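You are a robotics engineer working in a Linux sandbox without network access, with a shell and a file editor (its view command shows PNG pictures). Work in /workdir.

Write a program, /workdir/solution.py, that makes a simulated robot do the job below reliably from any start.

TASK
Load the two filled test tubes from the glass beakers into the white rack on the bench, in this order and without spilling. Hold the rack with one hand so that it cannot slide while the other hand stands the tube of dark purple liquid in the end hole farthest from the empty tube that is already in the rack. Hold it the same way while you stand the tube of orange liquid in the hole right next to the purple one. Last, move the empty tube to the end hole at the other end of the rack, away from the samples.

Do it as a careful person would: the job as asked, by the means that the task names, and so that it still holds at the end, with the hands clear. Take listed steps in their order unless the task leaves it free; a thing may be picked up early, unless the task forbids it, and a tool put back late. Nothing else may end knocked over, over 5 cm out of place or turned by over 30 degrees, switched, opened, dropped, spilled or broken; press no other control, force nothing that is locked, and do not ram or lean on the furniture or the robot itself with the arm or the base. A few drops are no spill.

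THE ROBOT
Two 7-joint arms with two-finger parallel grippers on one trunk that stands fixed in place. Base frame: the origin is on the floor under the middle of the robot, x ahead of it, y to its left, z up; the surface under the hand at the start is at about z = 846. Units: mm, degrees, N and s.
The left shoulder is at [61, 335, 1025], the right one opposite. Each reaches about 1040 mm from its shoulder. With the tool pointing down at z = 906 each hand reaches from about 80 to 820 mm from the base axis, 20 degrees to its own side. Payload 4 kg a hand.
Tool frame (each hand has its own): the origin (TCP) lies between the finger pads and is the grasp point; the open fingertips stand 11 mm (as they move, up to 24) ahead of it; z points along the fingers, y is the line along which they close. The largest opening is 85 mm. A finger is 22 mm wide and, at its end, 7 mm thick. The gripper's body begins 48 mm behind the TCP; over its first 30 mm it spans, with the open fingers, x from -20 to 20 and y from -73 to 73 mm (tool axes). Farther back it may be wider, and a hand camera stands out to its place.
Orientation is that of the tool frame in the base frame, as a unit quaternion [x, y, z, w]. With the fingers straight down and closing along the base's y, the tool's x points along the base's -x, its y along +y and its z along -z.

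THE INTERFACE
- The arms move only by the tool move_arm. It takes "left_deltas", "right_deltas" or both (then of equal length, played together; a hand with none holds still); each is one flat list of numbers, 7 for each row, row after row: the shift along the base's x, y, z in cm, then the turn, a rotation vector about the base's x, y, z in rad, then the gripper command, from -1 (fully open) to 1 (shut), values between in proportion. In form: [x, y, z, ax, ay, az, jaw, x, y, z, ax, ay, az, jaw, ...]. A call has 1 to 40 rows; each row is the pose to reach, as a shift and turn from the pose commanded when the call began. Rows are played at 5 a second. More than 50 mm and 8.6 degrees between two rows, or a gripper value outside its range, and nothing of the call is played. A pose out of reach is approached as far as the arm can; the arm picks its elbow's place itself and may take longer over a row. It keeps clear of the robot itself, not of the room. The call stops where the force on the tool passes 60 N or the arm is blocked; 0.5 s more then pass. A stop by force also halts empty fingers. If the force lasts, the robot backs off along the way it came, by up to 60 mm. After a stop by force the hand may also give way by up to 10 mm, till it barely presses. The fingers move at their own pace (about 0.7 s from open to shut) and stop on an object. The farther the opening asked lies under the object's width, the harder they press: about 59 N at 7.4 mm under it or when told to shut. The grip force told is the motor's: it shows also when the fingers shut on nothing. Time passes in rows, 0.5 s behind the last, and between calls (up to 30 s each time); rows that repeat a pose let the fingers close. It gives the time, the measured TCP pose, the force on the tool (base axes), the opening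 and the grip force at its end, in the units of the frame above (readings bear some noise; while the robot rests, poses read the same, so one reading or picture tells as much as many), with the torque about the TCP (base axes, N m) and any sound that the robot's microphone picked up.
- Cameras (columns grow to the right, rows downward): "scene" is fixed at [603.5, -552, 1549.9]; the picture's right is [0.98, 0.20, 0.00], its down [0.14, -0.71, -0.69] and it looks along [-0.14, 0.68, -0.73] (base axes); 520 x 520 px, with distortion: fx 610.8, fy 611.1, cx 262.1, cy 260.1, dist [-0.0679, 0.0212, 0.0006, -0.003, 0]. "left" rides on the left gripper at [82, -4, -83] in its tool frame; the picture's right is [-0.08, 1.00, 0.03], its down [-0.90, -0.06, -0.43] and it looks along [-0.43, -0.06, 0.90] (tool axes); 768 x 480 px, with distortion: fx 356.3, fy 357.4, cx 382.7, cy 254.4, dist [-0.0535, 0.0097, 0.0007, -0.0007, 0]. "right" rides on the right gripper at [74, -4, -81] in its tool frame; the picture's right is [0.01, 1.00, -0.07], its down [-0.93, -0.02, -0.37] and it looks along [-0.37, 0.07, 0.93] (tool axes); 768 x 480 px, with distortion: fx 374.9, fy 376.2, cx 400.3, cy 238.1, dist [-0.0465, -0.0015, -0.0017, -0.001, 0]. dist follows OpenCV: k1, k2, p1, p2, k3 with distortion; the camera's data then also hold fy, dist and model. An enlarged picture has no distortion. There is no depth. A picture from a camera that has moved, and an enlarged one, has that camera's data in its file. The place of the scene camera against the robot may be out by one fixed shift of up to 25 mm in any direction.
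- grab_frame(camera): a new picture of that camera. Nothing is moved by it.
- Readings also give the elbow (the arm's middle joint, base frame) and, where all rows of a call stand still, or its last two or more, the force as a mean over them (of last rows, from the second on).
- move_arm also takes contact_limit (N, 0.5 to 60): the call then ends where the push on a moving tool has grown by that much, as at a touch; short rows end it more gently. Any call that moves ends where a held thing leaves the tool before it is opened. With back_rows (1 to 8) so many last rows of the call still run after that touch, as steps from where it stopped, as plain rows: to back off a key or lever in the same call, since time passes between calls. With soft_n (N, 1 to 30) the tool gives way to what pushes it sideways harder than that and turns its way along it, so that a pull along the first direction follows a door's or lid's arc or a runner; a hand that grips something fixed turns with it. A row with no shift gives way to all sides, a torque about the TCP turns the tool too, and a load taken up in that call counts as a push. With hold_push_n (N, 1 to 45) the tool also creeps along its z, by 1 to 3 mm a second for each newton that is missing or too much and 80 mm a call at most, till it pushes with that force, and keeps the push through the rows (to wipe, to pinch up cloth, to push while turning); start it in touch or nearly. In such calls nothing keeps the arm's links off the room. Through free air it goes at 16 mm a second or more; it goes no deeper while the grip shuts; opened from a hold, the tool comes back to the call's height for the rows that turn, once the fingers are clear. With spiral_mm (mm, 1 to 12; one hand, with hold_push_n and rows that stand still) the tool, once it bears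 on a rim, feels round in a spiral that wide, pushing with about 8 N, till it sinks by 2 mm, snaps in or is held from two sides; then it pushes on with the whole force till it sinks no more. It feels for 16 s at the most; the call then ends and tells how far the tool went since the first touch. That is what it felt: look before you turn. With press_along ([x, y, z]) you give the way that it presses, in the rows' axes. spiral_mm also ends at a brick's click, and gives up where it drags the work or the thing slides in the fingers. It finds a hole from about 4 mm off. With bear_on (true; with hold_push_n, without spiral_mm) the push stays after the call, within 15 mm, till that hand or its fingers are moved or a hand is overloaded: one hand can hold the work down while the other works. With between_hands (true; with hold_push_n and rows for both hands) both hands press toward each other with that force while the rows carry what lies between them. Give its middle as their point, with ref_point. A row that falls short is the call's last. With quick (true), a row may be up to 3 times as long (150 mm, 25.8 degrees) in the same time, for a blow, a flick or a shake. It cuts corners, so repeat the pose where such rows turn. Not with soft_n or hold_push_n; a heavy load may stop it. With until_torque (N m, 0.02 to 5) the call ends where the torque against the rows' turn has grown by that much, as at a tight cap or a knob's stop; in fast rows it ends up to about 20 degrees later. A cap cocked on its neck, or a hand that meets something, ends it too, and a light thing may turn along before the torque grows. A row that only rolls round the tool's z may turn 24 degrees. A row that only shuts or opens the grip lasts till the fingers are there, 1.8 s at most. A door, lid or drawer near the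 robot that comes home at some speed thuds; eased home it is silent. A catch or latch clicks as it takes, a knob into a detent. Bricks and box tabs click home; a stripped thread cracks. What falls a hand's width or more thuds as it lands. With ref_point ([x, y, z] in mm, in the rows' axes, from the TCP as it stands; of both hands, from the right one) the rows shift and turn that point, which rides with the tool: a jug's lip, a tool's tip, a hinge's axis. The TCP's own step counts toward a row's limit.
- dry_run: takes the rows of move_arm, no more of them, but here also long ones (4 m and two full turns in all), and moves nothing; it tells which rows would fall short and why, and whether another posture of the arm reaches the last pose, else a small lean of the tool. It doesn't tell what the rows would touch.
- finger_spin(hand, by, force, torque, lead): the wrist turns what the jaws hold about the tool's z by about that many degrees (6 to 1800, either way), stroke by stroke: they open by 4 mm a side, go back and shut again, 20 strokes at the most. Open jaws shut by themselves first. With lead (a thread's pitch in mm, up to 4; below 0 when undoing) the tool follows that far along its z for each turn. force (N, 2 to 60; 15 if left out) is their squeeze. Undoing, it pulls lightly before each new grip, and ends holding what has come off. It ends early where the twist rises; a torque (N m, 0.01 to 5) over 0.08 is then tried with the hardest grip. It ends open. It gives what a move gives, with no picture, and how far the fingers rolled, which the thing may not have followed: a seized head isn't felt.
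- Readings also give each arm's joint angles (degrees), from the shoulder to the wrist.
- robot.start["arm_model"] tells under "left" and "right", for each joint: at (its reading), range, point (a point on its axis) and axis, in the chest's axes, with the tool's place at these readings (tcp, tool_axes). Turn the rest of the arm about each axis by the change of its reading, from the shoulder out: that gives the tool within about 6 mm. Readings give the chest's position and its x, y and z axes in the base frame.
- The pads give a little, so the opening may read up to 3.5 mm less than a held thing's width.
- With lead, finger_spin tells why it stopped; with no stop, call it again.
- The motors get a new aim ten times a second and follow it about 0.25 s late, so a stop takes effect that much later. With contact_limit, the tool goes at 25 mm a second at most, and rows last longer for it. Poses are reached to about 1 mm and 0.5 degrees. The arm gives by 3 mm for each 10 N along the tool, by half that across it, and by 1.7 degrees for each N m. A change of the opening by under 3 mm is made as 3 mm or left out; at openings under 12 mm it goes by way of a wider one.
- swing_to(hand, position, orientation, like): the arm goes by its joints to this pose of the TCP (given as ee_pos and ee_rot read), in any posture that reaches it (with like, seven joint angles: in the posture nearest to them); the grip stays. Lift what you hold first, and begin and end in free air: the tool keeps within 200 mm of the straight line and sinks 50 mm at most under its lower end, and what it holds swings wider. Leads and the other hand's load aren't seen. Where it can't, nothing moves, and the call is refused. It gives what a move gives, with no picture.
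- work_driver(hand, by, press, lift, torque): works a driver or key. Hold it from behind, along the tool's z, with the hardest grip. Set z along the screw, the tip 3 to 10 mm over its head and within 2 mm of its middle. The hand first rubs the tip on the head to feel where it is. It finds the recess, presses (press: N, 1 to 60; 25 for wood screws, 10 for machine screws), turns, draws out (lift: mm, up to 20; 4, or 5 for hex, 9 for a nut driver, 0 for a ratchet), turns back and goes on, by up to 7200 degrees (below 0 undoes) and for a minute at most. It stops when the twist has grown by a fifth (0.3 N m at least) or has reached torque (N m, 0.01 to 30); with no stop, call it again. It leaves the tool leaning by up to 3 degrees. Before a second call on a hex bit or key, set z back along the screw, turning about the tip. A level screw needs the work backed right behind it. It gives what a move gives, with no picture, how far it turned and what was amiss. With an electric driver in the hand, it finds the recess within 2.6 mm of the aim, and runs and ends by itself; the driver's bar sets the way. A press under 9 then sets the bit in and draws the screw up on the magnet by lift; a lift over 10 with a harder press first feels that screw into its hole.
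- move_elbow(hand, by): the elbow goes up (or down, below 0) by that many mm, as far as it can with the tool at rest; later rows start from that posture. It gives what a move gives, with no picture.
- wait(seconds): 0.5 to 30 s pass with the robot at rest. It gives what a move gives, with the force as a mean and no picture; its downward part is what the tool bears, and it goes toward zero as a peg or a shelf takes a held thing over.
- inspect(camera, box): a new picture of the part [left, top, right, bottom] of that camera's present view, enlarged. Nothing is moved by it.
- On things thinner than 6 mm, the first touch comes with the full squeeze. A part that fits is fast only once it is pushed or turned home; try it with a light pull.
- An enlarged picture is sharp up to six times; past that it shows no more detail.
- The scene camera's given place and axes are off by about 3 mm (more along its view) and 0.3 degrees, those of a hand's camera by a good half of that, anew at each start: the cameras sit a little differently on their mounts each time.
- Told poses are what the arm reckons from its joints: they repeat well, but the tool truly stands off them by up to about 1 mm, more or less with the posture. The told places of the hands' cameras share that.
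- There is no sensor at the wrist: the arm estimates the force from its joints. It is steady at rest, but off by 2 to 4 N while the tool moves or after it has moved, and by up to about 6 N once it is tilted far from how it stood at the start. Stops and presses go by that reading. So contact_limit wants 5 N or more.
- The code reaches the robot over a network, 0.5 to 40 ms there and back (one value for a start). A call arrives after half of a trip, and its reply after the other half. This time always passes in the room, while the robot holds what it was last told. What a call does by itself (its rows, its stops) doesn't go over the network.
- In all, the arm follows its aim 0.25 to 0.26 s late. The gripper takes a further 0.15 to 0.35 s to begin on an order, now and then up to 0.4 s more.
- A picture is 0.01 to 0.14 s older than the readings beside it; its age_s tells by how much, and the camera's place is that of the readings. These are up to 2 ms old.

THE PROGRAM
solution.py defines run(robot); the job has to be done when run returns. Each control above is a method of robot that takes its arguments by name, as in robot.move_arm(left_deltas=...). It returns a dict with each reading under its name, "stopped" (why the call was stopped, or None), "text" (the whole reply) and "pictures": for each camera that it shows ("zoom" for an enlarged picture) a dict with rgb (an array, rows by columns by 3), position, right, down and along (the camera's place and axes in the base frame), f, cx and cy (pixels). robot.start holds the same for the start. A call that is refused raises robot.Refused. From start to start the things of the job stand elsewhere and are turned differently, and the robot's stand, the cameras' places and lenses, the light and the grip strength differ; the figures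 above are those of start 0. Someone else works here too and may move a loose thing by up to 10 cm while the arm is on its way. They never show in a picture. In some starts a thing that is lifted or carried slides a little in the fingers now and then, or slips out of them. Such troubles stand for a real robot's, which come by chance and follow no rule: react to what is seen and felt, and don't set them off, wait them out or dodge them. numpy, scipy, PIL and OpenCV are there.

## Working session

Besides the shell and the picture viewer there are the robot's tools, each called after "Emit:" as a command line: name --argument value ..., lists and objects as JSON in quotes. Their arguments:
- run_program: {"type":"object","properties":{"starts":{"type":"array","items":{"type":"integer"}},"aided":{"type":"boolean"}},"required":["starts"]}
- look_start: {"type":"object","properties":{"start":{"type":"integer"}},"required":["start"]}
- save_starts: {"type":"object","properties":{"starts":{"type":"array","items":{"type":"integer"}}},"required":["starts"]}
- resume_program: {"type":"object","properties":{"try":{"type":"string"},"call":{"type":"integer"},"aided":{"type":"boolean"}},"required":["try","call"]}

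Start 0 reads:
time: 0.0
left_ee_pos: [447.0, 108.5, 1117.2]
left_ee_rot: [0.0, 1.0, 0.0, 0.0]
left_force: [0.0, 0.0, 0.0]
left_wrist_torque: [0.0, 0.0, 0.0]
left_finger_gap: 85.2
left_finger_force: 0.1
left_joint angles: [13.4, 20.1, -25.0, 70.7, 8.4, 90.9, 143.0]
left_elbow: [200.0, 302.9, 1421.0]
right_ee_pos: [383.9, -253.6, 1183.1]
right_ee_rot: [0.0, 1.0, 0.001, 0.001]
right_force: [0.0, 0.0, 0.0]
right_wrist_torque: [0.0, 0.0, 0.0]
right_finger_gap: 85.2
right_finger_force: 0.0
right_joint angles: [123.5, -23.1, 77.9, 79.9, 23.3, 103.9, 139.3]
right_elbow: [157.1, -456.9, 1414.0]
chest position: [0.2, -0.1, 1024.6]
chest axes: [[1.0, 0.0, 0.0], [0.0, 1.0, 0.0], [0.0, 0.0, 1.0]]
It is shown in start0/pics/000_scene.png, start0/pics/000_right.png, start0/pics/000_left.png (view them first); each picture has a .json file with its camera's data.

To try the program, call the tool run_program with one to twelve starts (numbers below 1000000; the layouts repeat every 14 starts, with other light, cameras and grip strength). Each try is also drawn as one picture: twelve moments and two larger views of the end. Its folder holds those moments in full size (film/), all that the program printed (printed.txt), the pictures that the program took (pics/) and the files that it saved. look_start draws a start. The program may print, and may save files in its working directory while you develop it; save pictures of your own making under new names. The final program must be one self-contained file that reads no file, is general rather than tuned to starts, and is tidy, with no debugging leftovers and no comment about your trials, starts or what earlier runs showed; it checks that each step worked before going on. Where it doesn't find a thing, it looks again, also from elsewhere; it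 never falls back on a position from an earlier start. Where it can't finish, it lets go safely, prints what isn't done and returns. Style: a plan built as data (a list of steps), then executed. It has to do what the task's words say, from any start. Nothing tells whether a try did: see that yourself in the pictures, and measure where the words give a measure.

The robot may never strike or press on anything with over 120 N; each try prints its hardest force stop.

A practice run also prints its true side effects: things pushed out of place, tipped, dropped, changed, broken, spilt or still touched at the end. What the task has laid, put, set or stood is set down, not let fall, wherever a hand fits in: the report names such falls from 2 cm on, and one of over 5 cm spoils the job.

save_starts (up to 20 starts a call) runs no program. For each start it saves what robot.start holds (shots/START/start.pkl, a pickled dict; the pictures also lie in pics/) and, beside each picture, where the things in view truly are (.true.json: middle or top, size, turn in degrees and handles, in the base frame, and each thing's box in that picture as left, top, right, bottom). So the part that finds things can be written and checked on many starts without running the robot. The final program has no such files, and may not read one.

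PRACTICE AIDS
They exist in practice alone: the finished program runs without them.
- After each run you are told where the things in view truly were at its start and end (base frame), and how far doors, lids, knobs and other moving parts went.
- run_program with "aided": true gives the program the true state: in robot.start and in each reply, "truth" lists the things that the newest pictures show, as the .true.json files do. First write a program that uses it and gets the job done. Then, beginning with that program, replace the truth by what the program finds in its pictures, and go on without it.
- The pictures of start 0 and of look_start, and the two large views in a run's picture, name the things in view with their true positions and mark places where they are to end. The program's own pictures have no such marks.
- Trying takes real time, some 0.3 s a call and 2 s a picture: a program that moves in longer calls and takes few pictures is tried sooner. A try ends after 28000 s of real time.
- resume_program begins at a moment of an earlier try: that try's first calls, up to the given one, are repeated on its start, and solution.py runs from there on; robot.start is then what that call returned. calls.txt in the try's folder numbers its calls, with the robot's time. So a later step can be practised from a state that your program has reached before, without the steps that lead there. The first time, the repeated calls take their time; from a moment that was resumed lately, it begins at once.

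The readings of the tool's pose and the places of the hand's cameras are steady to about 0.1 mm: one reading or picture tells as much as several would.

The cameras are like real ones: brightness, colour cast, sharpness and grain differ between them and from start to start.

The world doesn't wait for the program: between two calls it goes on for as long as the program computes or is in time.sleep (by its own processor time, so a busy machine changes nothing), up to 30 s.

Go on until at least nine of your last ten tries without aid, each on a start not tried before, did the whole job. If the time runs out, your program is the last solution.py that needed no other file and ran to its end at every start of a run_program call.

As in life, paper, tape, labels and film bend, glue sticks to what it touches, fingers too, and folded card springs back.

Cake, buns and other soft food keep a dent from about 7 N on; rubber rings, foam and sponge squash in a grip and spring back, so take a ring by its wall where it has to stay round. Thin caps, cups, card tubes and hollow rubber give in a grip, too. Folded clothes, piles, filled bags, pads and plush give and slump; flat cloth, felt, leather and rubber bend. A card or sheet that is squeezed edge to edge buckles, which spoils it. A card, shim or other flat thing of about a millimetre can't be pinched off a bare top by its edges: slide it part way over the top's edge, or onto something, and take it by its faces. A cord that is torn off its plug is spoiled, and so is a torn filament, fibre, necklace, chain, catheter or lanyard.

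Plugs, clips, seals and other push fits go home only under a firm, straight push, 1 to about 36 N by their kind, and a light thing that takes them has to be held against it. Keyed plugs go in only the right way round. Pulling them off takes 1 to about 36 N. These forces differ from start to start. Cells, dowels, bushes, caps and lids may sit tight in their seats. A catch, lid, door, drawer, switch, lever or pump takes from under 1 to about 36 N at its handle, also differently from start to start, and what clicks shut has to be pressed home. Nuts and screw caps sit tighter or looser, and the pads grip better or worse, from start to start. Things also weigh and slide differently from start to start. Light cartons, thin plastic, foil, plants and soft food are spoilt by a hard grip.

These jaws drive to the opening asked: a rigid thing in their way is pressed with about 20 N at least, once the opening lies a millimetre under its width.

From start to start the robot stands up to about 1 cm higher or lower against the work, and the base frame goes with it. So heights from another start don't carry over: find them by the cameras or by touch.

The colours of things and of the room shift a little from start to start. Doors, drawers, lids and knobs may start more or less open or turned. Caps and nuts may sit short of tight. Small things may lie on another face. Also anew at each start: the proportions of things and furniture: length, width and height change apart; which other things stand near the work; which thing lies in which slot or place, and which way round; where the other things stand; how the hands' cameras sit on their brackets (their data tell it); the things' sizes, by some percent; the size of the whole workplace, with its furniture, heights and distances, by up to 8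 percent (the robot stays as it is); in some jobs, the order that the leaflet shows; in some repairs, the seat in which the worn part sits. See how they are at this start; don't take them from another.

```bash
cd /workdir; ls -laR . | head -50; cat start0/pics/*.json; nproc; python3 -c "import cv2, numpy, scipy; print(cv2.__version__, numpy.__version__, scipy.__version__)"
```

```text
.:
total 16
drwxr-xr-x  4 agent agent 4096 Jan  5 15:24 .
drwxr-xr-x 22 root  root  4096 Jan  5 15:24 ..
drwxr-xr-x  2 agent agent 4096 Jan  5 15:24 pics
drwxr-xr-x  3 agent agent 4096 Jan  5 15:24 start0

./pics:
total 8
drwxr-xr-x 2 agent agent 4096 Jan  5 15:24 .
drwxr-xr-x 4 agent agent 4096 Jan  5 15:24 ..

./start0:
total 12
drwxr-xr-x 3 agent agent 4096 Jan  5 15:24 .
drwxr-xr-x 4 agent agent 4096 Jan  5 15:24 ..
drwxr-xr-x 2 agent agent 4096 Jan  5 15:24 pics

./start0/pics:
total 1228
drwxr-xr-x 2 agent agent   4096 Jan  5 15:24 .
drwxr-xr-x 3 agent agent   4096 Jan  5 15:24 ..
-rw-r--r-- 1 agent agent    277 Jan  1  1970 000_left.json
-rw-r--r-- 1 agent agent 408611 Jan  1  1970 000_left.png
-rw-r--r-- 1 agent agent    275 Jan  1  1970 000_right.json
-rw-r--r-- 1 agent agent 473813 Jan  1  1970 000_right.png
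-rw-r--r-- 1 agent agent    273 Jan  1  1970 000_scene.json
-rw-r--r-- 1 agent agent 349821 Jan  1  1970 000_scene.png
{"position": [365.4, 105.4, 1200.0], "right": [0.0801, 0.9963, -0.0317], "down": [0.9019, -0.0589, 0.4277], "along": [0.4242, -0.0628, -0.9033], "f": 356.3, "cx": 382.7, "cy": 254.4, "fy": 357.4, "dist": [-0.0535, 0.0097, 0.0007, -0.0007, 0], "model": "radial", "age_s": 0.034}{"position": [310.0, -257.5, 1264.3], "right": [-0.0076, 0.9973, 0.0735], "down": [0.9295, -0.02, 0.3682], "along": [0.3686, 0.0711, -0.9269], "f": 374.9, "cx": 400.3, "cy": 238.1, "fy": 376.2, "dist": [-0.0465, -0.0015, -0.0017, -0.001, 0], "model": "radial", "age_s": 0.03}{"position": [603.5, -552.0, 1549.9], "right": [0.9805, 0.1966, 0.0], "down": [0.1426, -0.711, -0.6886], "along": [-0.1354, 0.6751, -0.7252], "f": 610.8, "cx": 262.1, "cy": 260.1, "fy": 611.1, "dist": [-0.0679, 0.0212, 0.0006, -0.003, 0], "model": "radial", "age_s": 0.075}2
4.12.0 2.3.5 1.16.1
```

View /workdir/start0/pics/000_scene.png

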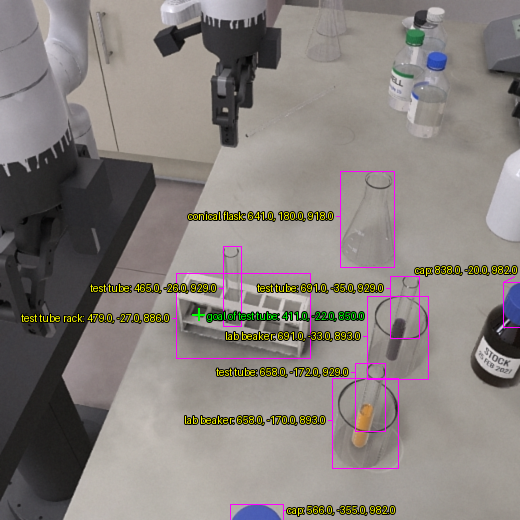

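View /workdir/start0/pics/000_right.png

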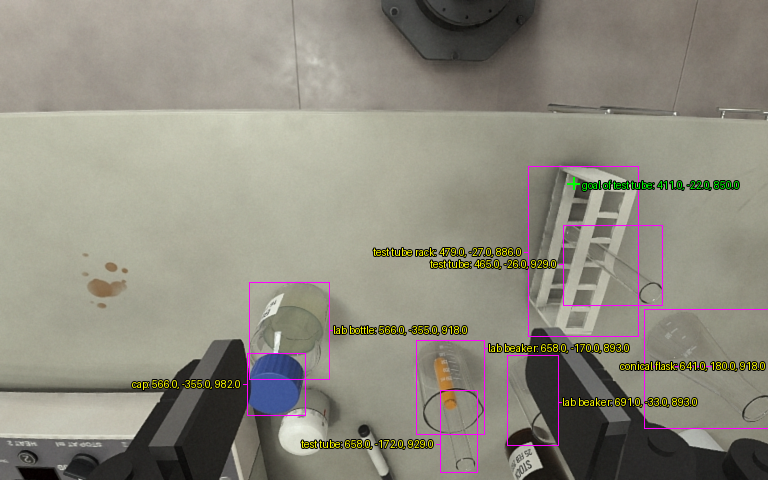

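View /workdir/start0/pics/000_left.png

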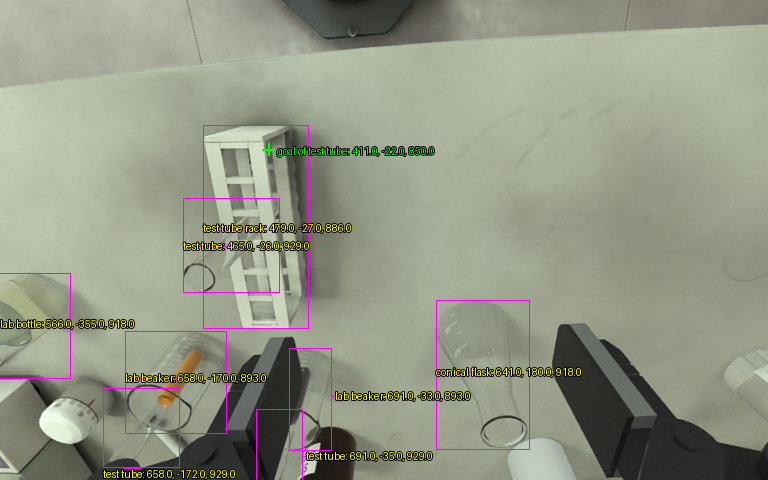

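Emit:
save_starts --starts '[0,1,2,3,4,5,6,7,8,9,10,11,12,13,14,15,16,17,18,19]'

```text
shots/0: start.pkl, pics/000_scene.true.json, pics/000_right.true.json, pics/000_left.true.json
shots/1: start.pkl, pics/000_scene.true.json, pics/000_right.true.json, pics/000_left.true.json
shots/2: start.pkl, pics/000_scene.true.json, pics/000_right.true.json, pics/000_left.true.json
shots/3: start.pkl, pics/000_scene.true.json, pics/000_right.true.json, pics/000_left.true.json
shots/4: start.pkl, pics/000_scene.true.json, pics/000_right.true.json, pics/000_left.true.json
shots/5: start.pkl, pics/000_scene.true.json, pics/000_right.true.json, pics/000_left.true.json
shots/6: start.pkl, pics/000_scene.true.json, pics/000_right.true.json, pics/000_left.true.json
shots/7: start.pkl, pics/000_scene.true.json, pics/000_right.true.json, pics/000_left.true.json
shots/8: start.pkl, pics/000_scene.true.json, pics/000_right.true.json, pics/000_left.true.json
shots/9: start.pkl, pics/000_scene.true.json, pics/000_right.true.json, pics/000_left.true.json
shots/10: start.pkl, pics/000_scene.true.json, pics/000_right.true.json, pics/000_left.true.json
shots/11: start.pkl, pics/000_scene.true.json, pics/000_right.true.json, pics/000_left.true.json
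shots/12: start.pkl, pics/000_scene.true.json, pics/000_right.true.json, pics/000_left.true.json
shots/13: start.pkl, pics/000_scene.true.json, pics/000_right.true.json, pics/000_left.true.json
shots/14: start.pkl, pics/000_scene.true.json, pics/000_right.true.json, pics/000_left.true.json
shots/15: start.pkl, pics/000_scene.true.json, pics/000_right.true.json, pics/000_left.true.json
shots/16: start.pkl, pics/000_scene.true.json, pics/000_right.true.json, pics/000_left.true.json
shots/17: start.pkl, pics/000_scene.true.json, pics/000_right.true.json, pics/000_left.true.json
shots/18: start.pkl, pics/000_scene.true.json, pics/000_right.true.json, pics/000_left.true.json
shots/19: start.pkl, pics/000_scene.true.json, pics/000_right.true.json, pics/000_left.true.json
```

```bash
cd /workdir; ls shots/0 shots/0/pics; cat shots/0/pics/000_scene.true.json; echo; cat shots/0/pics/000_right.true.json; python3 -c "
import pickle
d=pickle.load(open('shots/0/start.pkl','rb'))
for k,v in d.items():
    if k=='pictures':
        for c,p in v.items(): print(c,{a:(b if a!='rgb' else b.shape) for a,b in p.items()})
    else: print(k,repr(v))
"
```

```text
shots/0:
pics
start.pkl

shots/0/pics:
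000_left.json
000_left.png
000_left.true.json
000_right.json
000_right.png
000_right.true.json
000_scene.json
000_scene.png
000_scene.true.json
{"time_s": 0.0, "things": [{"name": "test tube rack", "centre": [479.0, -27.0, 886.0], "size": [177.0, 46.0, 79.0], "yaw": 176.0, "tilt": 0, "foot_top_z": [846.0, 925.0], "box": [176, 273, 310, 358]}, {"name": "test tube", "centre": [691.0, -35.0, 929.0], "size": [20.0, 20.0, 158.0], "yaw": -90.0, "tilt": 0, "foot_top_z": [850.0, 1008.0], "box": [390, 276, 419, 338]}, {"name": "first rack hole", "top": [548.0, -32.0, 850.0], "size": [22.0, 22.0], "yaw": 176.0}, {"name": "test tube", "centre": [658.0, -172.0, 929.0], "size": [20.0, 20.0, 158.0], "yaw": -90.0, "tilt": 0, "foot_top_z": [850.0, 1008.0], "box": [355, 363, 385, 431]}, {"name": "second rack hole", "top": [520.0, -30.0, 850.0], "size": [22.0, 22.0], "yaw": 176.0}, {"name": "test tube", "centre": [465.0, -26.0, 929.0], "size": [20.0, 20.0, 158.0], "yaw": 176.0, "tilt": 0, "foot_top_z": [850.0, 1009.0], "box": [223, 246, 241, 326]}, {"name": "sixth rack hole", "top": [411.0, -22.0, 850.0], "size": [22.0, 22.0], "yaw": 176.0}, {"name": "cap", "centre": [566.0, -355.0, 982.0], "size": [50.0, 50.0, 27.0], "yaw": -26.0, "tilt": 0, "foot_top_z": [968.0, 995.0], "box": [230, 504, 283, 525]}, {"name": "conical flask", "centre": [641.0, 180.0, 918.0], "size": [88.0, 88.0, 144.0], "yaw": -36.0, "tilt": 0, "foot_top_z": [846.0, 990.0], "box": [340, 171, 394, 267]}, {"name": "lab bottle", "centre": [566.0, -355.0, 918.0], "size": [74.0, 74.0, 144.0], "yaw": -26.0, "tilt": 0, "foot_top_z": [846.0, 990.0]}, {"name": "lab beaker", "centre": [691.0, -33.0, 893.0], "size": [73.0, 70.0, 94.0], "yaw": -90.0, "tilt": 0, "foot_top_z": [846.0, 940.0], "box": [367, 296, 428, 379]}, {"name": "lab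 beaker", "centre": [658.0, -170.0, 893.0], "size": [73.0, 70.0, 94.0], "yaw": -90.0, "tilt": 0, "foot_top_z": [846.0, 940.0], "box": [332, 378, 398, 468]}, {"name": "cap", "centre": [838.0, -20.0, 982.0], "size": [50.0, 50.0, 27.0], "yaw": -30.0, "tilt": 0, "foot_top_z": [968.0, 995.0], "box": [503, 282, 526, 327]}]}
{"time_s": 0.0, "things": [{"name": "test tube rack", "centre": [479.0, -27.0, 886.0], "size": [177.0, 46.0, 79.0], "yaw": 176.0, "tilt": 0, "foot_top_z": [846.0, 925.0], "box": [528, 166, 638, 336]}, {"name": "test tube", "centre": [691.0, -35.0, 929.0], "size": [20.0, 20.0, 158.0], "yaw": -90.0, "tilt": 0, "foot_top_z": [850.0, 1008.0]}, {"name": "first rack hole", "top": [548.0, -32.0, 850.0], "size": [22.0, 22.0], "yaw": 176.0}, {"name": "test tube", "centre": [658.0, -172.0, 929.0], "size": [20.0, 20.0, 158.0], "yaw": -90.0, "tilt": 0, "foot_top_z": [850.0, 1008.0], "box": [440, 390, 477, 472]}, {"name": "second rack hole", "top": [520.0, -30.0, 850.0], "size": [22.0, 22.0], "yaw": 176.0}, {"name": "test tube", "centre": [465.0, -26.0, 929.0], "size": [20.0, 20.0, 158.0], "yaw": 176.0, "tilt": 0, "foot_top_z": [850.0, 1009.0], "box": [563, 225, 662, 305]}, {"name": "sixth rack hole", "top": [411.0, -22.0, 850.0], "size": [22.0, 22.0], "yaw": 176.0}, {"name": "cap", "centre": [566.0, -355.0, 982.0], "size": [50.0, 50.0, 27.0], "yaw": -26.0, "tilt": 0, "foot_top_z": [968.0, 995.0], "box": [247, 353, 305, 415]}, {"name": "conical flask", "centre": [641.0, 180.0, 918.0], "size": [88.0, 88.0, 144.0], "yaw": -36.0, "tilt": 0, "foot_top_z": [846.0, 990.0], "box": [644, 309, 778, 428]}, {"name": "lab bottle", "centre": [566.0, -355.0, 918.0], "size": [74.0, 74.0, 144.0], "yaw": -26.0, "tilt": 0, "foot_top_z": [846.0, 990.0], "box": [249, 282, 329, 379]}, {"name":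 "lab beaker", "centre": [691.0, -33.0, 893.0], "size": [73.0, 70.0, 94.0], "yaw": -90.0, "tilt": 0, "foot_top_z": [846.0, 940.0], "box": [507, 355, 558, 445]}, {"name": "lab beaker", "centre": [658.0, -170.0, 893.0], "size": [73.0, 70.0, 94.0], "yaw": -90.0, "tilt": 0, "foot_top_z": [846.0, 940.0], "box": [416, 340, 484, 434]}, {"name": "cap", "centre": [838.0, -20.0, 982.0], "size": [50.0, 50.0, 27.0], "yaw": -30.0, "tilt": 0, "foot_top_z": [968.0, 995.0]}]}stopped None
text 'time: 0.0\nleft_ee_pos: [447.0, 108.5, 1117.2]\nleft_ee_rot: [0.0, 1.0, 0.0, 0.0]\nleft_force: [0.0, 0.0, 0.0]\nleft_wrist_torque: [0.0, 0.0, 0.0]\nleft_finger_gap: 85.2\nleft_finger_force: 0.1\nleft_joint angles: [13.4, 20.1, -25.0, 70.7, 8.4, 90.9, 143.0]\nleft_elbow: [200.0, 302.9, 1421.0]\nright_ee_pos: [383.9, -253.6, 1183.1]\nright_ee_rot: [0.0, 1.0, 0.001, 0.001]\nright_force: [0.0, 0.0, 0.0]\nright_wrist_torque: [0.0, 0.0, 0.0]\nright_finger_gap: 85.2\nright_finger_force: 0.0\nright_joint angles: [123.5, -23.1, 77.9, 79.9, 23.3, 103.9, 139.3]\nright_elbow: [157.1, -456.9, 1414.0]\nchest position: [0.2, -0.1, 1024.6]\nchest axes: [[1.0, 0.0, 0.0], [0.0, 1.0, 0.0], [0.0, 0.0, 1.0]]'
time 0.0
left_ee_pos [447.0, 108.5, 1117.2]
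left_ee_rot [0.0, 1.0, 0.0, 0.0]
left_force [0.0, 0.0, 0.0]
left_wrist_torque [0.0, 0.0, 0.0]
left_finger_gap 85.2
left_finger_force 0.1
left_joint angles [13.4, 20.1, -25.0, 70.7, 8.4, 90.9, 143.0]
left_elbow [200.0, 302.9, 1421.0]
right_ee_pos [383.9, -253.6, 1183.1]
right_ee_rot [0.0, 1.0, 0.001, 0.001]
right_force [0.0, 0.0, 0.0]
right_wrist_torque [0.0, 0.0, 0.0]
right_finger_gap 85.2
right_finger_force 0.0
right_joint angles [123.5, -23.1, 77.9, 79.9, 23.3, 103.9, 139.3]
right_elbow [157.1, -456.9, 1414.0]
chest position [0.2, -0.1, 1024.6]
chest axes [[1.0, 0.0, 0.0], [0.0, 1.0, 0.0], [0.0, 0.0, 1.0]]
scene {'position': array([ 603.5, -552. , 1549.9]), 'right': array([0.9805, 0.1966, 0.    ]), 'down': array([ 0.1426, -0.711 , -0.6886]), 'along': array([-0.1354,  0.6751, -0.7252]), 'f': 610.8, 'cx': 262.1, 'cy': 260.1, 'fy': 611.1, 'dist': array([-0.0679,  0.0212,  0.0006, -0.003 ,  0.    ]), 'model': 'radial', 'age_s': 0.075, 'rgb': (520, 520, 3)}
right {'position': array([ 310. , -257.5, 1264.3]), 'right': array([-0.0076,  0.9973,  0.0735]), 'down': array([ 0.9295, -0.02  ,  0.3682]), 'along': array([ 0.3686,  0.0711, -0.9269]), 'f': 374.9, 'cx': 400.3, 'cy': 238.1, 'fy': 376.2, 'dist': array([-0.0465, -0.0015, -0.0017, -0.001 ,  0.    ]), 'model': 'radial', 'age_s': 0.03, 'rgb': (480, 768, 3)}
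left {'position': array([ 365.4,  105.4, 1200. ]), 'right': array([ 0.0801,  0.9963, -0.0317]), 'down': array([ 0.9019, -0.0589,  0.4277]), 'along': array([ 0.4242, -0.0628, -0.9033]), 'f': 356.3, 'cx': 382.7, 'cy': 254.4, 'fy': 357.4, 'dist': array([-0.0535,  0.0097,  0.0007, -0.0007,  0.    ]), 'model': 'radial', 'age_s': 0.034, 'rgb': (480, 768, 3)}
arm_model {'left': {'at': [13.42, 20.14, -25.05, 70.71, 8.39, 90.91, 143.02], 'range': [[-175.0, 175.0], [-126.0, 126.0], [-175.0, 175.0], [2.0, 145.0], [-175.0, 175.0], [-117.0, 117.0], [-175.0, 175.0]], 'point': [[60.0, 330.0, -128.4], [61.2, 335.2, 0.0], [133.2, 324.6, 197.5], [199.8, 302.8, 396.0], [362.5, 172.4, 400.2], [447.1, 108.6, 401.9], [447.0, 108.5, 234.4]], 'axis': [[0.0, 0.0, -1.0], [0.232, 0.9727, 0.0], [0.3349, -0.0799, 0.9389], [0.5968, 0.789, -0.1458], [0.7988, -0.6013, 0.0158], [0.6014, 0.7989, 0.0001], [0.0, 0.0001, -1.0]], 'slides': [False, False, False, False, False, False, False], 'tcp': [447.0, 108.5, 92.4], 'tool_axes': [[-1.0, -0.0001, 0.0], [-0.0001, 1.0, 0.0001], [0.0, 0.0001, -1.0]]}, 'right': {'at': [123.49, -23.07, 77.92, 79.94, 23.28, 103.87, 139.32], 'range': [[-175.0, 175.0], [-126.0, 126.0], [-175.0, 175.0], [2.0, 145.0], [-175.0, 175.0], [-117.0, 117.0], [-175.0, 175.0]], 'point': [[60.0, -330.0, -128.4], [64.5, -327.0, 0.0], [115.3, -392.3, 193.5], [156.5, -457.0, 389.5], [305.7, -321.1, 442.3], [383.5, -254.0, 467.9], [383.7, -253.7, 300.4]], 'axis': [[0.0, 0.0, 1.0], [-0.834, -0.5518, 0.0], [-0.2163, 0.3268, -0.92], [-0.671, 0.6348, 0.3832], [-0.7361, -0.6323, -0.2415], [-0.6516, 0.7586, -0.0003], [-0.0015, -0.0009, 1.0]], 'slides': [False, False, False, False, False, False, False], 'tcp': [383.9, -253.6, 158.4], 'tool_axes': [[-1.0, 0.0003, -0.0015], [0.0003, 1.0, 0.0009], [0.0015,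 0.0009, -1.0]]}}
```

```bash
cd /workdir; mkdir -p dev; python3 -c "
import pickle,cv2,numpy as np
for part,rng in enumerate([range(0,6),range(6,12),range(12,18)]):
    ims=[]
    for s in rng:
        d=pickle.load(open(f'shots/{s}/start.pkl','rb'))
        im=d['pictures']['scene']['rgb'][:,:,::-1].copy()
        cv2.putText(im,str(s),(5,25),0,0.9,(0,0,255),2)
        ims.append(im)
    cv2.imwrite(f'dev/m{part}.png',np.vstack([np.hstack(ims[:3]),np.hstack(ims[3:])]))
"
```

```text
(no output)
```

View /workdir/dev/m0.png

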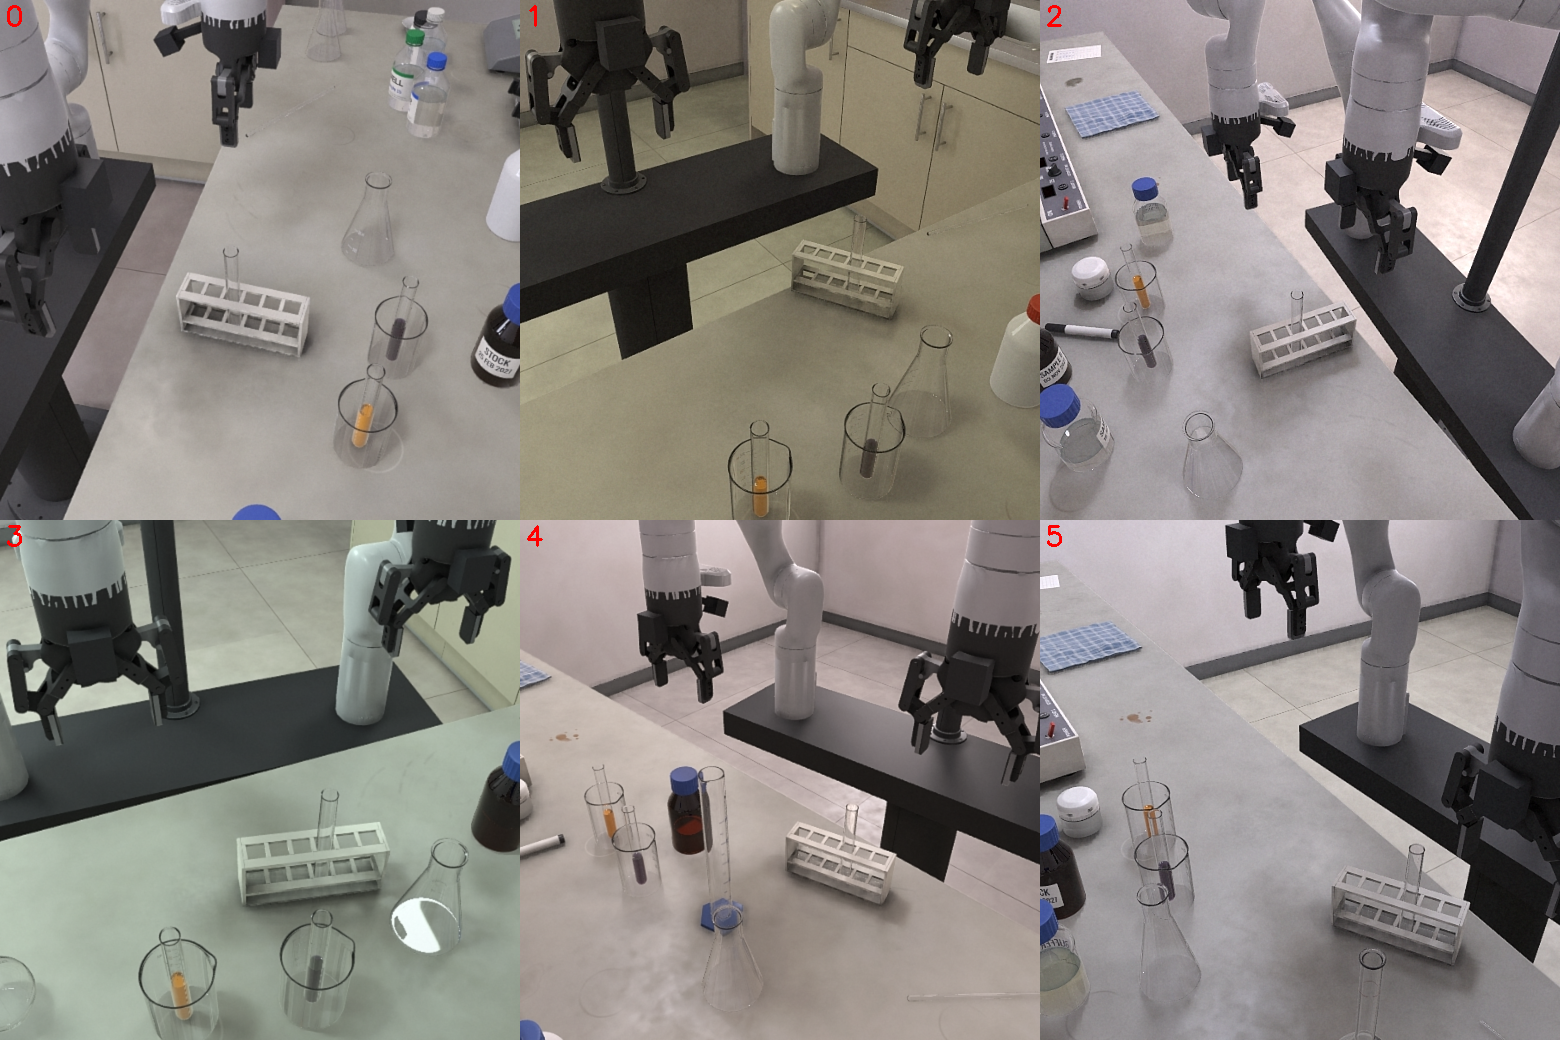

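View /workdir/dev/m1.png

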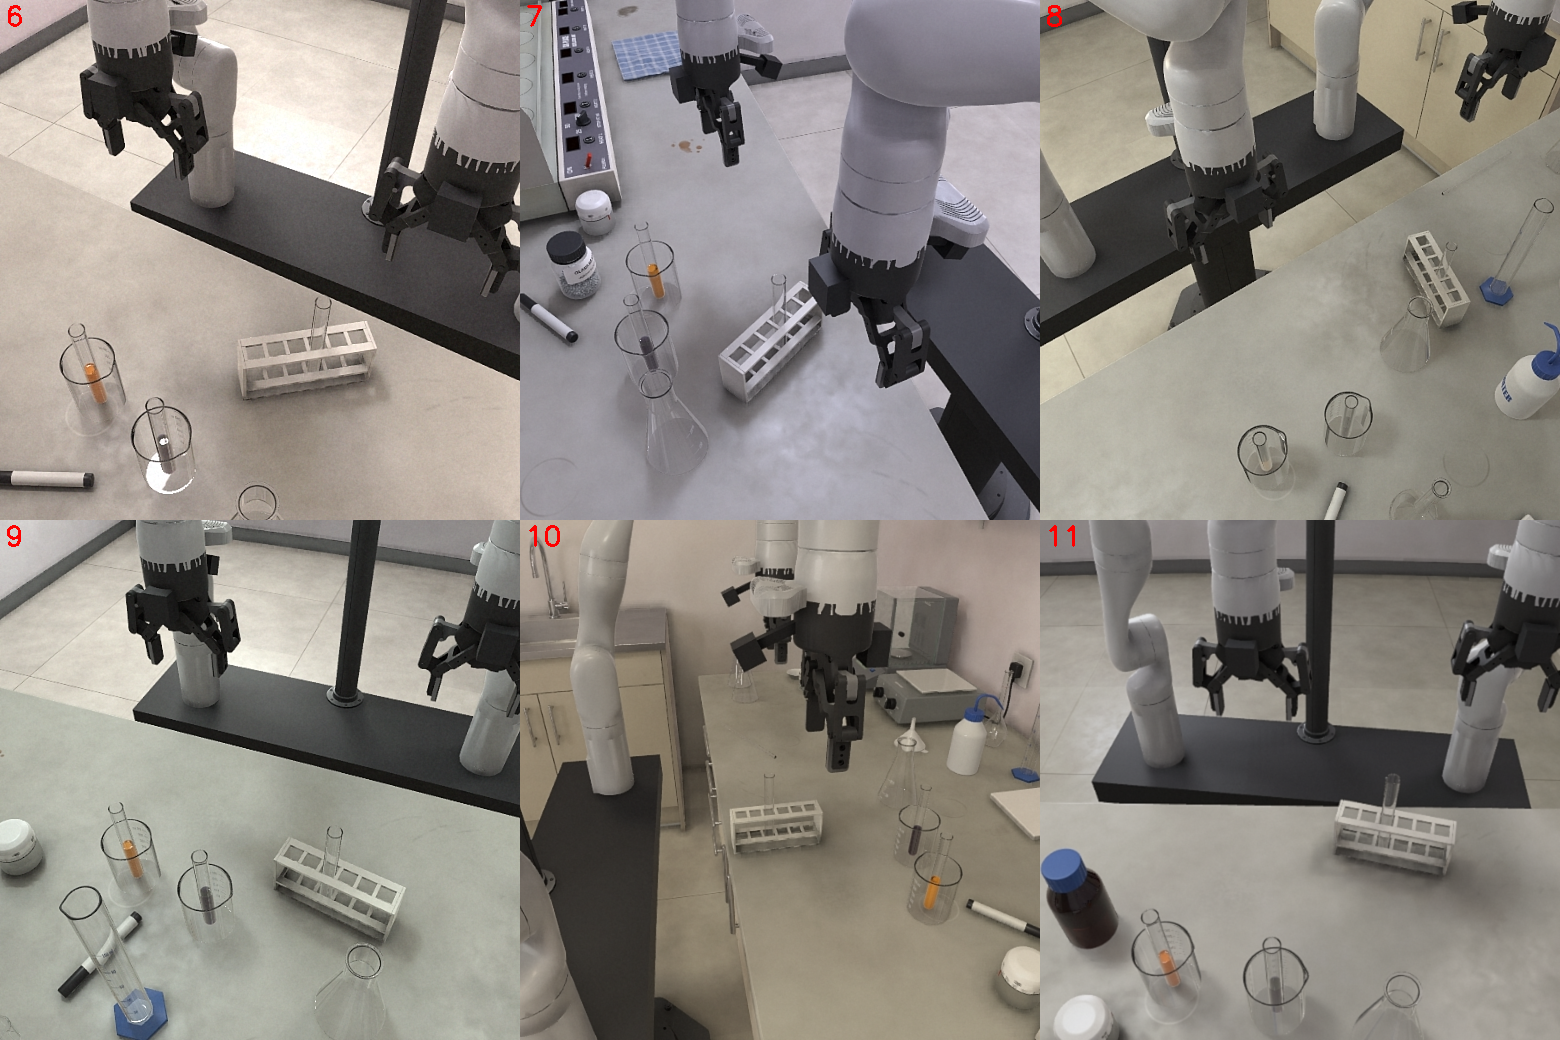

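View /workdir/dev/m2.png

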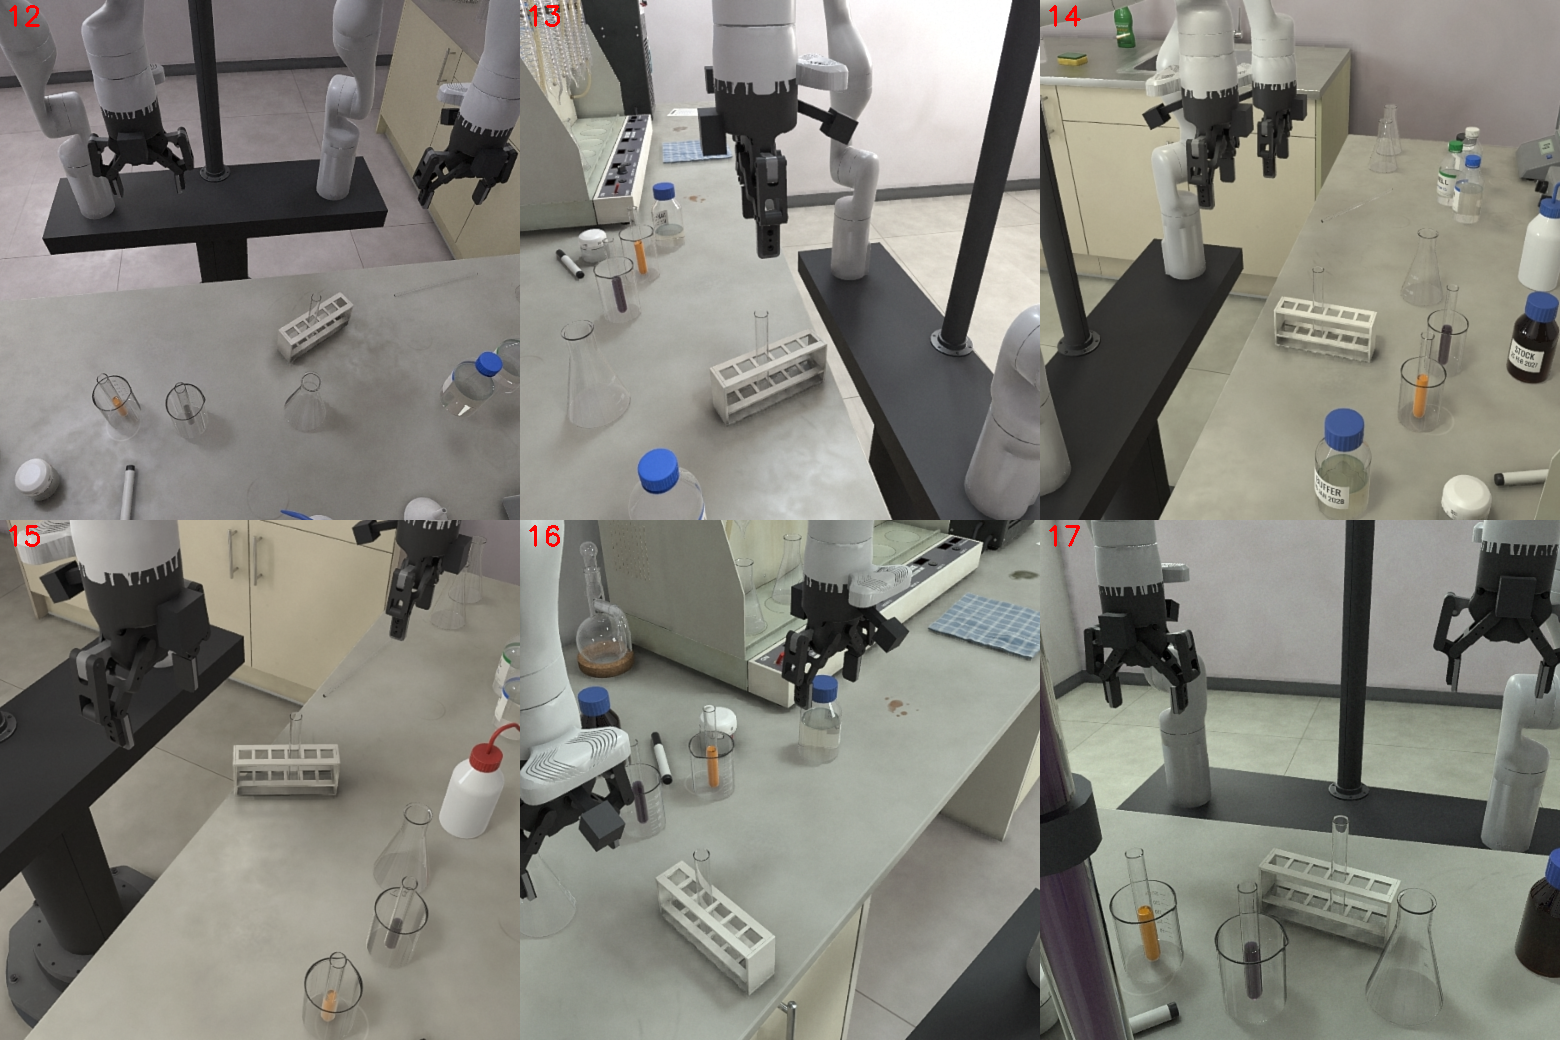

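```bash
cd /workdir; python3 -c "
import json,pickle
for s in range(20):
    d=pickle.load(open(f'shots/{s}/start.pkl','rb'))
    print('==',s,d['left_ee_pos'],d['right_ee_pos'],d['pictures']['scene']['position'],d['pictures']['scene']['along'],d['pictures']['scene']['f'])
    for t in json.load(open(f'shots/{s}/pics/000_scene.true.json'))['things']:
        print('  ',t['name'],t.get('centre',t.get('top')),t['size'],t['yaw'],t.get('tilt'),t.get('foot_top_z','')) if ('rack' in t['name'] and 'hole' not in t['name']) or 'test tube' in t['name'] or 'beaker' in t['name'] or 'first' in t['name'] else None
" | sed 's/\.0//g'
```

```text
== 0 [447, 108.5, 1117.2] [383.9, -253.6, 1183.1] [ 603.5 -552.  1549.9] [-0.1354  0.6751 -0.7252] 610.8
   test tube rack [479, -27, 886] [177, 46, 79] 176 0 [846, 925]
   test tube [691, -35, 929] [20, 20, 158] -90 0 [850, 1008]
   first rack hole [548, -32, 850] [22, 22] 176 None 
   test tube [658, -172, 929] [20, 20, 158] -90 0 [850, 1008]
   test tube [465, -26, 929] [20, 20, 158] 176 0 [850, 1009]
   lab beaker [691, -33, 893] [73, 70, 94] -90 0 [846, 940]
   lab beaker [658, -170, 893] [73, 70, 94] -90 0 [846, 940]
== 1 [477.4, 259.4, 1076.8] [434.9, -148.6, 1075.2] [ 969.1 -311.  1321. ] [-0.6784  0.4336 -0.5931] 600.2
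   test tube rack [443, 152, 776] [156, 41, 70] 32 0 [741, 810]
   test tube [695, -15, 814] [18, 18, 139] -89 0 [745, 884]
   first rack hole [392, 120, 745] [19, 19] 32 None 
   test tube [671, -136, 814] [18, 18, 139] -89 0 [745, 884]
   test tube [453, 159, 814] [18, 18, 139] 32 0 [745, 884]
   lab beaker [670, -135, 785] [65, 62, 88] -89 0 [741, 829]
   lab beaker [695, -14, 785] [65, 62, 88] -89 0 [741, 829]
== 2 [357, 116.6, 1162.2] [431.3, -158.4, 1087.9] [ 613.3  471.7 1528.4] [-0.2938 -0.6681 -0.6836] 448.3
   test tube rack [403, 45, 892] [178, 47, 79] -1 0 [852, 931]
   test tube [660, -32, 935] [20, 20, 159] -83 0 [856, 1015]
   first rack hole [334, 45, 856] [22, 22] -1 None 
   test tube [645, -173, 935] [20, 20, 159] -83 0 [856, 1015]
   test tube [417, 45, 936] [20, 20, 159] -1 0 [856, 1015]
   lab beaker [644, -171, 899] [79, 76, 93] -83 0 [852, 945]
   lab beaker [659, -30, 899] [79, 76, 93] -83 0 [852, 945]
== 3 [404.3, 218.7, 1131.3] [438.6, -135.2, 1129.6] [ 920.5 -127.5 1504.9] [-0.6817  0.2137 -0.6998] 645
   test tube rack [478, 67, 883] [176, 46, 78] 81 0 [844, 922]
   test tube [625, 16, 926] [20, 20, 157] -86 0 [848, 1005]
   first rack hole [468, 0, 848] [22, 22] 81 None 
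   test tube [602, -122, 926] [20, 20, 157] -86 0 [848, 1005]
   test tube [480, 80, 927] [20, 20, 157] 81 0 [848, 1005]
   lab beaker [602, -120, 891] [79, 75, 94] -86 0 [844, 938]
   lab beaker [625, 18, 891] [79, 75, 94] -86 0 [844, 938]
== 4 [506.3, 197.9, 1042.7] [493.9, -226.7, 994.3] [ 984.1  317.6 1328.7] [-0.6552 -0.5116 -0.5558] 538.8
   test tube rack [469, 46, 780] [155, 41, 69] 100 0 [745, 814]
   test tube [656, -178, 818] [18, 18, 139] -96 0 [749, 888]
   first rack hole [479, -14, 749] [19, 19] 100 None 
   test tube [617, -295, 818] [18, 18, 139] -96 0 [749, 888]
   test tube [467, 57, 818] [18, 18, 139] 100 0 [749, 887]
   lab beaker [617, -294, 792] [64, 61, 93] -96 0 [745, 838]
   lab beaker [656, -177, 792] [64, 61, 93] -96 0 [745, 838]
== 5 [488.6, 239.1, 1029.9] [420.6, -186.1, 1112.4] [ 862.   440.1 1390.8] [-0.512  -0.6406 -0.5722] 626.3
   test tube rack [437, 81, 812] [163, 43, 73] 117 0 [775, 848]
   test tube [633, -154, 852] [19, 19, 146] -96 0 [779, 925]
   first rack hole [465, 24, 779] [20, 20] 117 None 
   test tube [591, -277, 852] [19, 19, 146] -96 0 [779, 925]
   test tube [431, 92, 852] [19, 19, 146] 117 0 [779, 925]
   lab beaker [592, -275, 819] [73, 70, 89] -96 0 [775, 864]
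   lab beaker [633, -153, 819] [73, 70, 89] -96 0 [775, 864]
== 6 [429.9, 162.3, 1135.3] [425.8, -173.1, 1136.8] [ 855.6  177.4 1540. ] [-0.5899 -0.3217 -0.7406] 599.5
   test tube rack [421, 38, 871] [176, 46, 78] 129 0 [831, 910]
   test tube [623, -49, 914] [20, 20, 157] -92 0 [836, 992]
   first rack hole [463, -15, 836] [22, 22] 129 None 
   test tube [586, -183, 914] [20, 20, 157] -92 0 [836, 992]
   test tube [413, 49, 914] [20, 20, 157] 129 0 [836, 992]
   lab beaker [587, -182, 881] [72, 69, 99] -92 0 [831, 931]
   lab beaker [623, -47, 881] [72, 69, 99] -92 0 [831, 931]
== 7 [449.2, 96.9, 1131.2] [450.1, -303.6, 1111.8] [ 640.6  344.8 1565.3] [-0.2995 -0.6242 -0.7216] 552.3
   test tube rack [463, -96, 892] [180, 47, 80] -155 0 [852, 932]
   test tube [638, -151, 936] [21, 21, 161] -97 0 [856, 1017]
   first rack hole [526, -66, 856] [22, 22] -155 None 
   test tube [590, -285, 936] [21, 21, 161] -97 0 [856, 1017]
   test tube [450, -102, 937] [21, 21, 161] -155 0 [856, 1017]
   lab beaker [590, -283, 900] [80, 76, 97] -97 0 [852, 949]
   lab beaker [638, -149, 900] [80, 76, 97] -97 0 [852, 949]
== 8 [466.8, 277.6, 1089.2] [437.2, -141.3, 1057.7] [ 802.2 -289.1 1538.2] [-0.4678  0.3403 -0.8157] 506.7
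   test tube rack [536, 177, 797] [159, 42, 71] -18 0 [762, 833]
   test tube [649, -115, 837] [18, 18, 142] -91 0 [766, 908]
   first rack hole [477, 197, 766] [20, 20] -18 None 
   test tube [619, -237, 837] [18, 18, 142] -91 0 [766, 908]
   test tube [547, 173, 837] [18, 18, 142] -18 0 [766, 907]
   lab beaker [619, -235, 810] [70, 67, 96] -91 0 [762, 858]
   lab beaker [649, -113, 810] [70, 67, 96] -91 0 [762, 858]
== 9 [394.4, 236.5, 1123.5] [441.1, -129.1, 1123.3] [ 953.   183.9 1505.8] [-0.6517 -0.2388 -0.7199] 515.4
   test tube rack [555, 129, 874] [177, 46, 79] -99 0 [835, 914]
   test tube [644, -28, 918] [20, 20, 158] -90 0 [839, 997]
   first rack hole [566, 196, 839] [22, 22] -99 None 
   test tube [613, -165, 918] [20, 20, 158] -90 0 [839, 997]
   test tube [553, 115, 918] [20, 20, 158] -99 0 [839, 997]
   lab beaker [613, -163, 882] [75, 72, 94] -90 0 [835, 929]
   lab beaker [644, -26, 882] [75, 72, 94] -90 0 [835, 929]
== 10 [420.6, 186.7, 1089.3] [399.5, -227.6, 1115] [ 274.7 -661.7 1344. ] [ 0.1386  0.8442 -0.5178] 477.8
   test tube rack [393, 20, 811] [162, 42, 72] -179 0 [775, 847]
   test tube [631, -58, 851] [19, 19, 145] -89 0 [778, 923]
   first rack hole [456, 21, 779] [20, 20] -179 None 
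   test tube [604, -184, 851] [19, 19, 145] -89 0 [778, 923]
   test tube [381, 20, 851] [19, 19, 145] -179 0 [779, 923]
   lab beaker [604, -182, 818] [76, 72, 86] -89 0 [775, 860]
   lab beaker [631, -56, 818] [76, 72, 86] -89 0 [775, 860]
== 11 [373.2, 268.4, 1166.1] [373.1, -44, 1123.3] [ 946.8   90.  1543.1] [-0.7101 -0773 -0.6999] 550.4
   test tube rack [376, 160, 891] [180, 47, 81] -98 0 [851, 931]
   test tube [648, 17, 935] [21, 21, 161] -84 0 [855, 1016]
   first rack hole [386, 229, 855] [23, 23] -98 None 
   test tube [630, -125, 935] [21, 21, 161] -84 0 [855, 1016]
   test tube [374, 147, 936] [21, 21, 161] -98 0 [855, 1016]
   lab beaker [630, -123, 898] [78, 75, 95] -84 0 [851, 946]
   lab beaker [648, 19, 898] [78, 75, 95] -84 0 [851, 946]
== 12 [504.4, 378.8, 1083.8] [448.8, -101.1, 1106.9] [ 993.9    5.3 1525.7] [-0.6409  0763 -0.7639] 429
   test tube rack [537, 177, 791] [160, 42, 71] -62 0 [755, 827]
   test tube [690, -81, 831] [18, 18, 143] -90 0 [759, 902]
   first rack hole [508, 231, 759] [20, 20] -62 None 
   test tube [662, -205, 831] [18, 18, 143] -90 0 [759, 902]
   test tube [543, 166, 831] [18, 18, 143] -62 0 [759, 902]
   lab beaker [662, -203, 802] [67, 64, 94] -90 0 [755, 849]
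   lab beaker [690, -80, 802] [67, 64, 94] -90 0 [755, 849]
== 13 [395.8, 234.1, 1181.4] [362.1, -100.7, 1173.4] [ 480.4  662.4 1389.8] [-0.1949 -0.8361 -0.5128] 467.3
   test tube rack [369, 148, 884] [178, 47, 79] 19 0 [844, 923]
   test tube [611, -122, 928] [20, 20, 159] -92 0 [848, 1007]
   first rack hole [304, 126, 848] [22, 22] 19 None 
   test tube [574, -258, 928] [20, 20, 159] -92 0 [848, 1007]
   test tube [382, 153, 928] [20, 20, 159] 19 0 [848, 1007]
   lab beaker [611, -120, 898] [77, 73, 108] -92 0 [844, 951]
   lab beaker [574, -256, 898] [77, 73, 108] -92 0 [844, 951]
== 14 [365.1, 90.4, 1150.3] [343.7, -152.6, 1206.2] [ 652.2 -947.9 1575.2] [-0.1858  0.8375 -0.5139] 642.6
   test tube rack [479, -27, 886] [177, 46, 79] 176 0 [846, 925]
   test tube [691, -35, 929] [20, 20, 158] -90 0 [850, 1008]
   first rack hole [548, -32, 850] [22, 22] 176 None 
   test tube [658, -172, 929] [20, 20, 158] -90 0 [850, 1008]
   test tube [465, -26, 929] [20, 20, 158] 176 0 [850, 1009]
   lab beaker [691, -33, 893] [73, 70, 94] -90 0 [846, 940]
   lab beaker [658, -170, 893] [73, 70, 94] -90 0 [846, 940]
== 15 [539.9, 319.2, 987.7] [448.3, -101.1, 1085.8] [ 757.9 -405.5 1438.2] [-0.3551  0.5726 -0.7389] 609.8
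   test tube rack [443, 152, 776] [156, 41, 70] 32 0 [741, 810]
   test tube [695, -15, 814] [18, 18, 139] -89 0 [745, 884]
   first rack hole [392, 120, 745] [19, 19] 32 None 
   test tube [671, -136, 814] [18, 18, 139] -89 0 [745, 884]
   test tube [453, 159, 814] [18, 18, 139] 32 0 [745, 884]
   lab beaker [670, -135, 785] [65, 62, 88] -89 0 [741, 829]
== 16 [410.9, 206.7, 1132.3] [421.8, -182.1, 1148.9] [ -22.4  383.1 1569.1] [ 0.5349 -0.5482 -0.643 ] 648
   test tube rack [403, 45, 892] [178, 47, 79] -1 0 [852, 931]
   test tube [660, -32, 935] [20, 20, 159] -83 0 [856, 1015]
   first rack hole [334, 45, 856] [22, 22] -1 None 
   test tube [645, -173, 935] [20, 20, 159] -83 0 [856, 1015]
   test tube [417, 45, 936] [20, 20, 159] -1 0 [856, 1015]
   lab beaker [645, -171, 899] [79, 76, 93] -83 0 [852, 945]
   lab beaker [659, -30, 899] [79, 76, 93] -83 0 [852, 945]
== 17 [394.4, 235.8, 1157.1] [418.9, -190.6, 1104.6] [1028.2  180.9 1352. ] [-0.8412 -0.226  -0.4913] 567.9
   test tube rack [478, 67, 883] [176, 46, 78] 81 0 [844, 922]
   test tube [625, 16, 926] [20, 20, 157] -86 0 [848, 1005]
   first rack hole [468, 0, 848] [22, 22] 81 None 
   test tube [602, -122, 926] [20, 20, 157] -86 0 [848, 1005]
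   test tube [480, 80, 927] [20, 20, 157] 81 0 [848, 1005]
   lab beaker [602, -120, 891] [79, 75, 94] -86 0 [844, 938]
   lab beaker [625, 18, 891] [79, 75, 94] -86 0 [844, 938]
== 18 [442.8, 125.7, 1082] [514.9, -262.4, 1012.6] [ 901.9   -5.9 1496.3] [-0.6079 -0.1424 -0.7811] 490.8
   test tube rack [469, 46, 780] [155, 41, 69] 100 0 [745, 814]
   test tube [656, -178, 818] [18, 18, 139] -96 0 [749, 888]
   first rack hole [479, -14, 749] [19, 19] 100 None 
   test tube [617, -295, 818] [18, 18, 139] -96 0 [749, 888]
   test tube [467, 57, 818] [18, 18, 139] 100 0 [749, 887]
   lab beaker [617, -294, 792] [64, 61, 93] -96 0 [745, 838]
   lab beaker [656, -177, 792] [64, 61, 93] -96 0 [745, 838]
== 19 [419.1, 188.4, 1133.6] [498.4, -216.5, 1042.9] [ 963.6  215.6 1397.9] [-0.7073 -0.3779 -0.5975] 493.7
   test tube rack [437, 81, 812] [163, 43, 73] 117 0 [775, 848]
   test tube [633, -154, 852] [19, 19, 146] -96 0 [779, 925]
   first rack hole [465, 24, 779] [20, 20] 117 None 
   test tube [591, -277, 852] [19, 19, 146] -96 0 [779, 925]
   test tube [431, 92, 852] [19, 19, 146] 117 0 [779, 925]
   lab beaker [592, -275, 819] [73, 70, 89] -96 0 [775, 864]
   lab beaker [633, -153, 819] [73, 70, 89] -96 0 [775, 864]
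```

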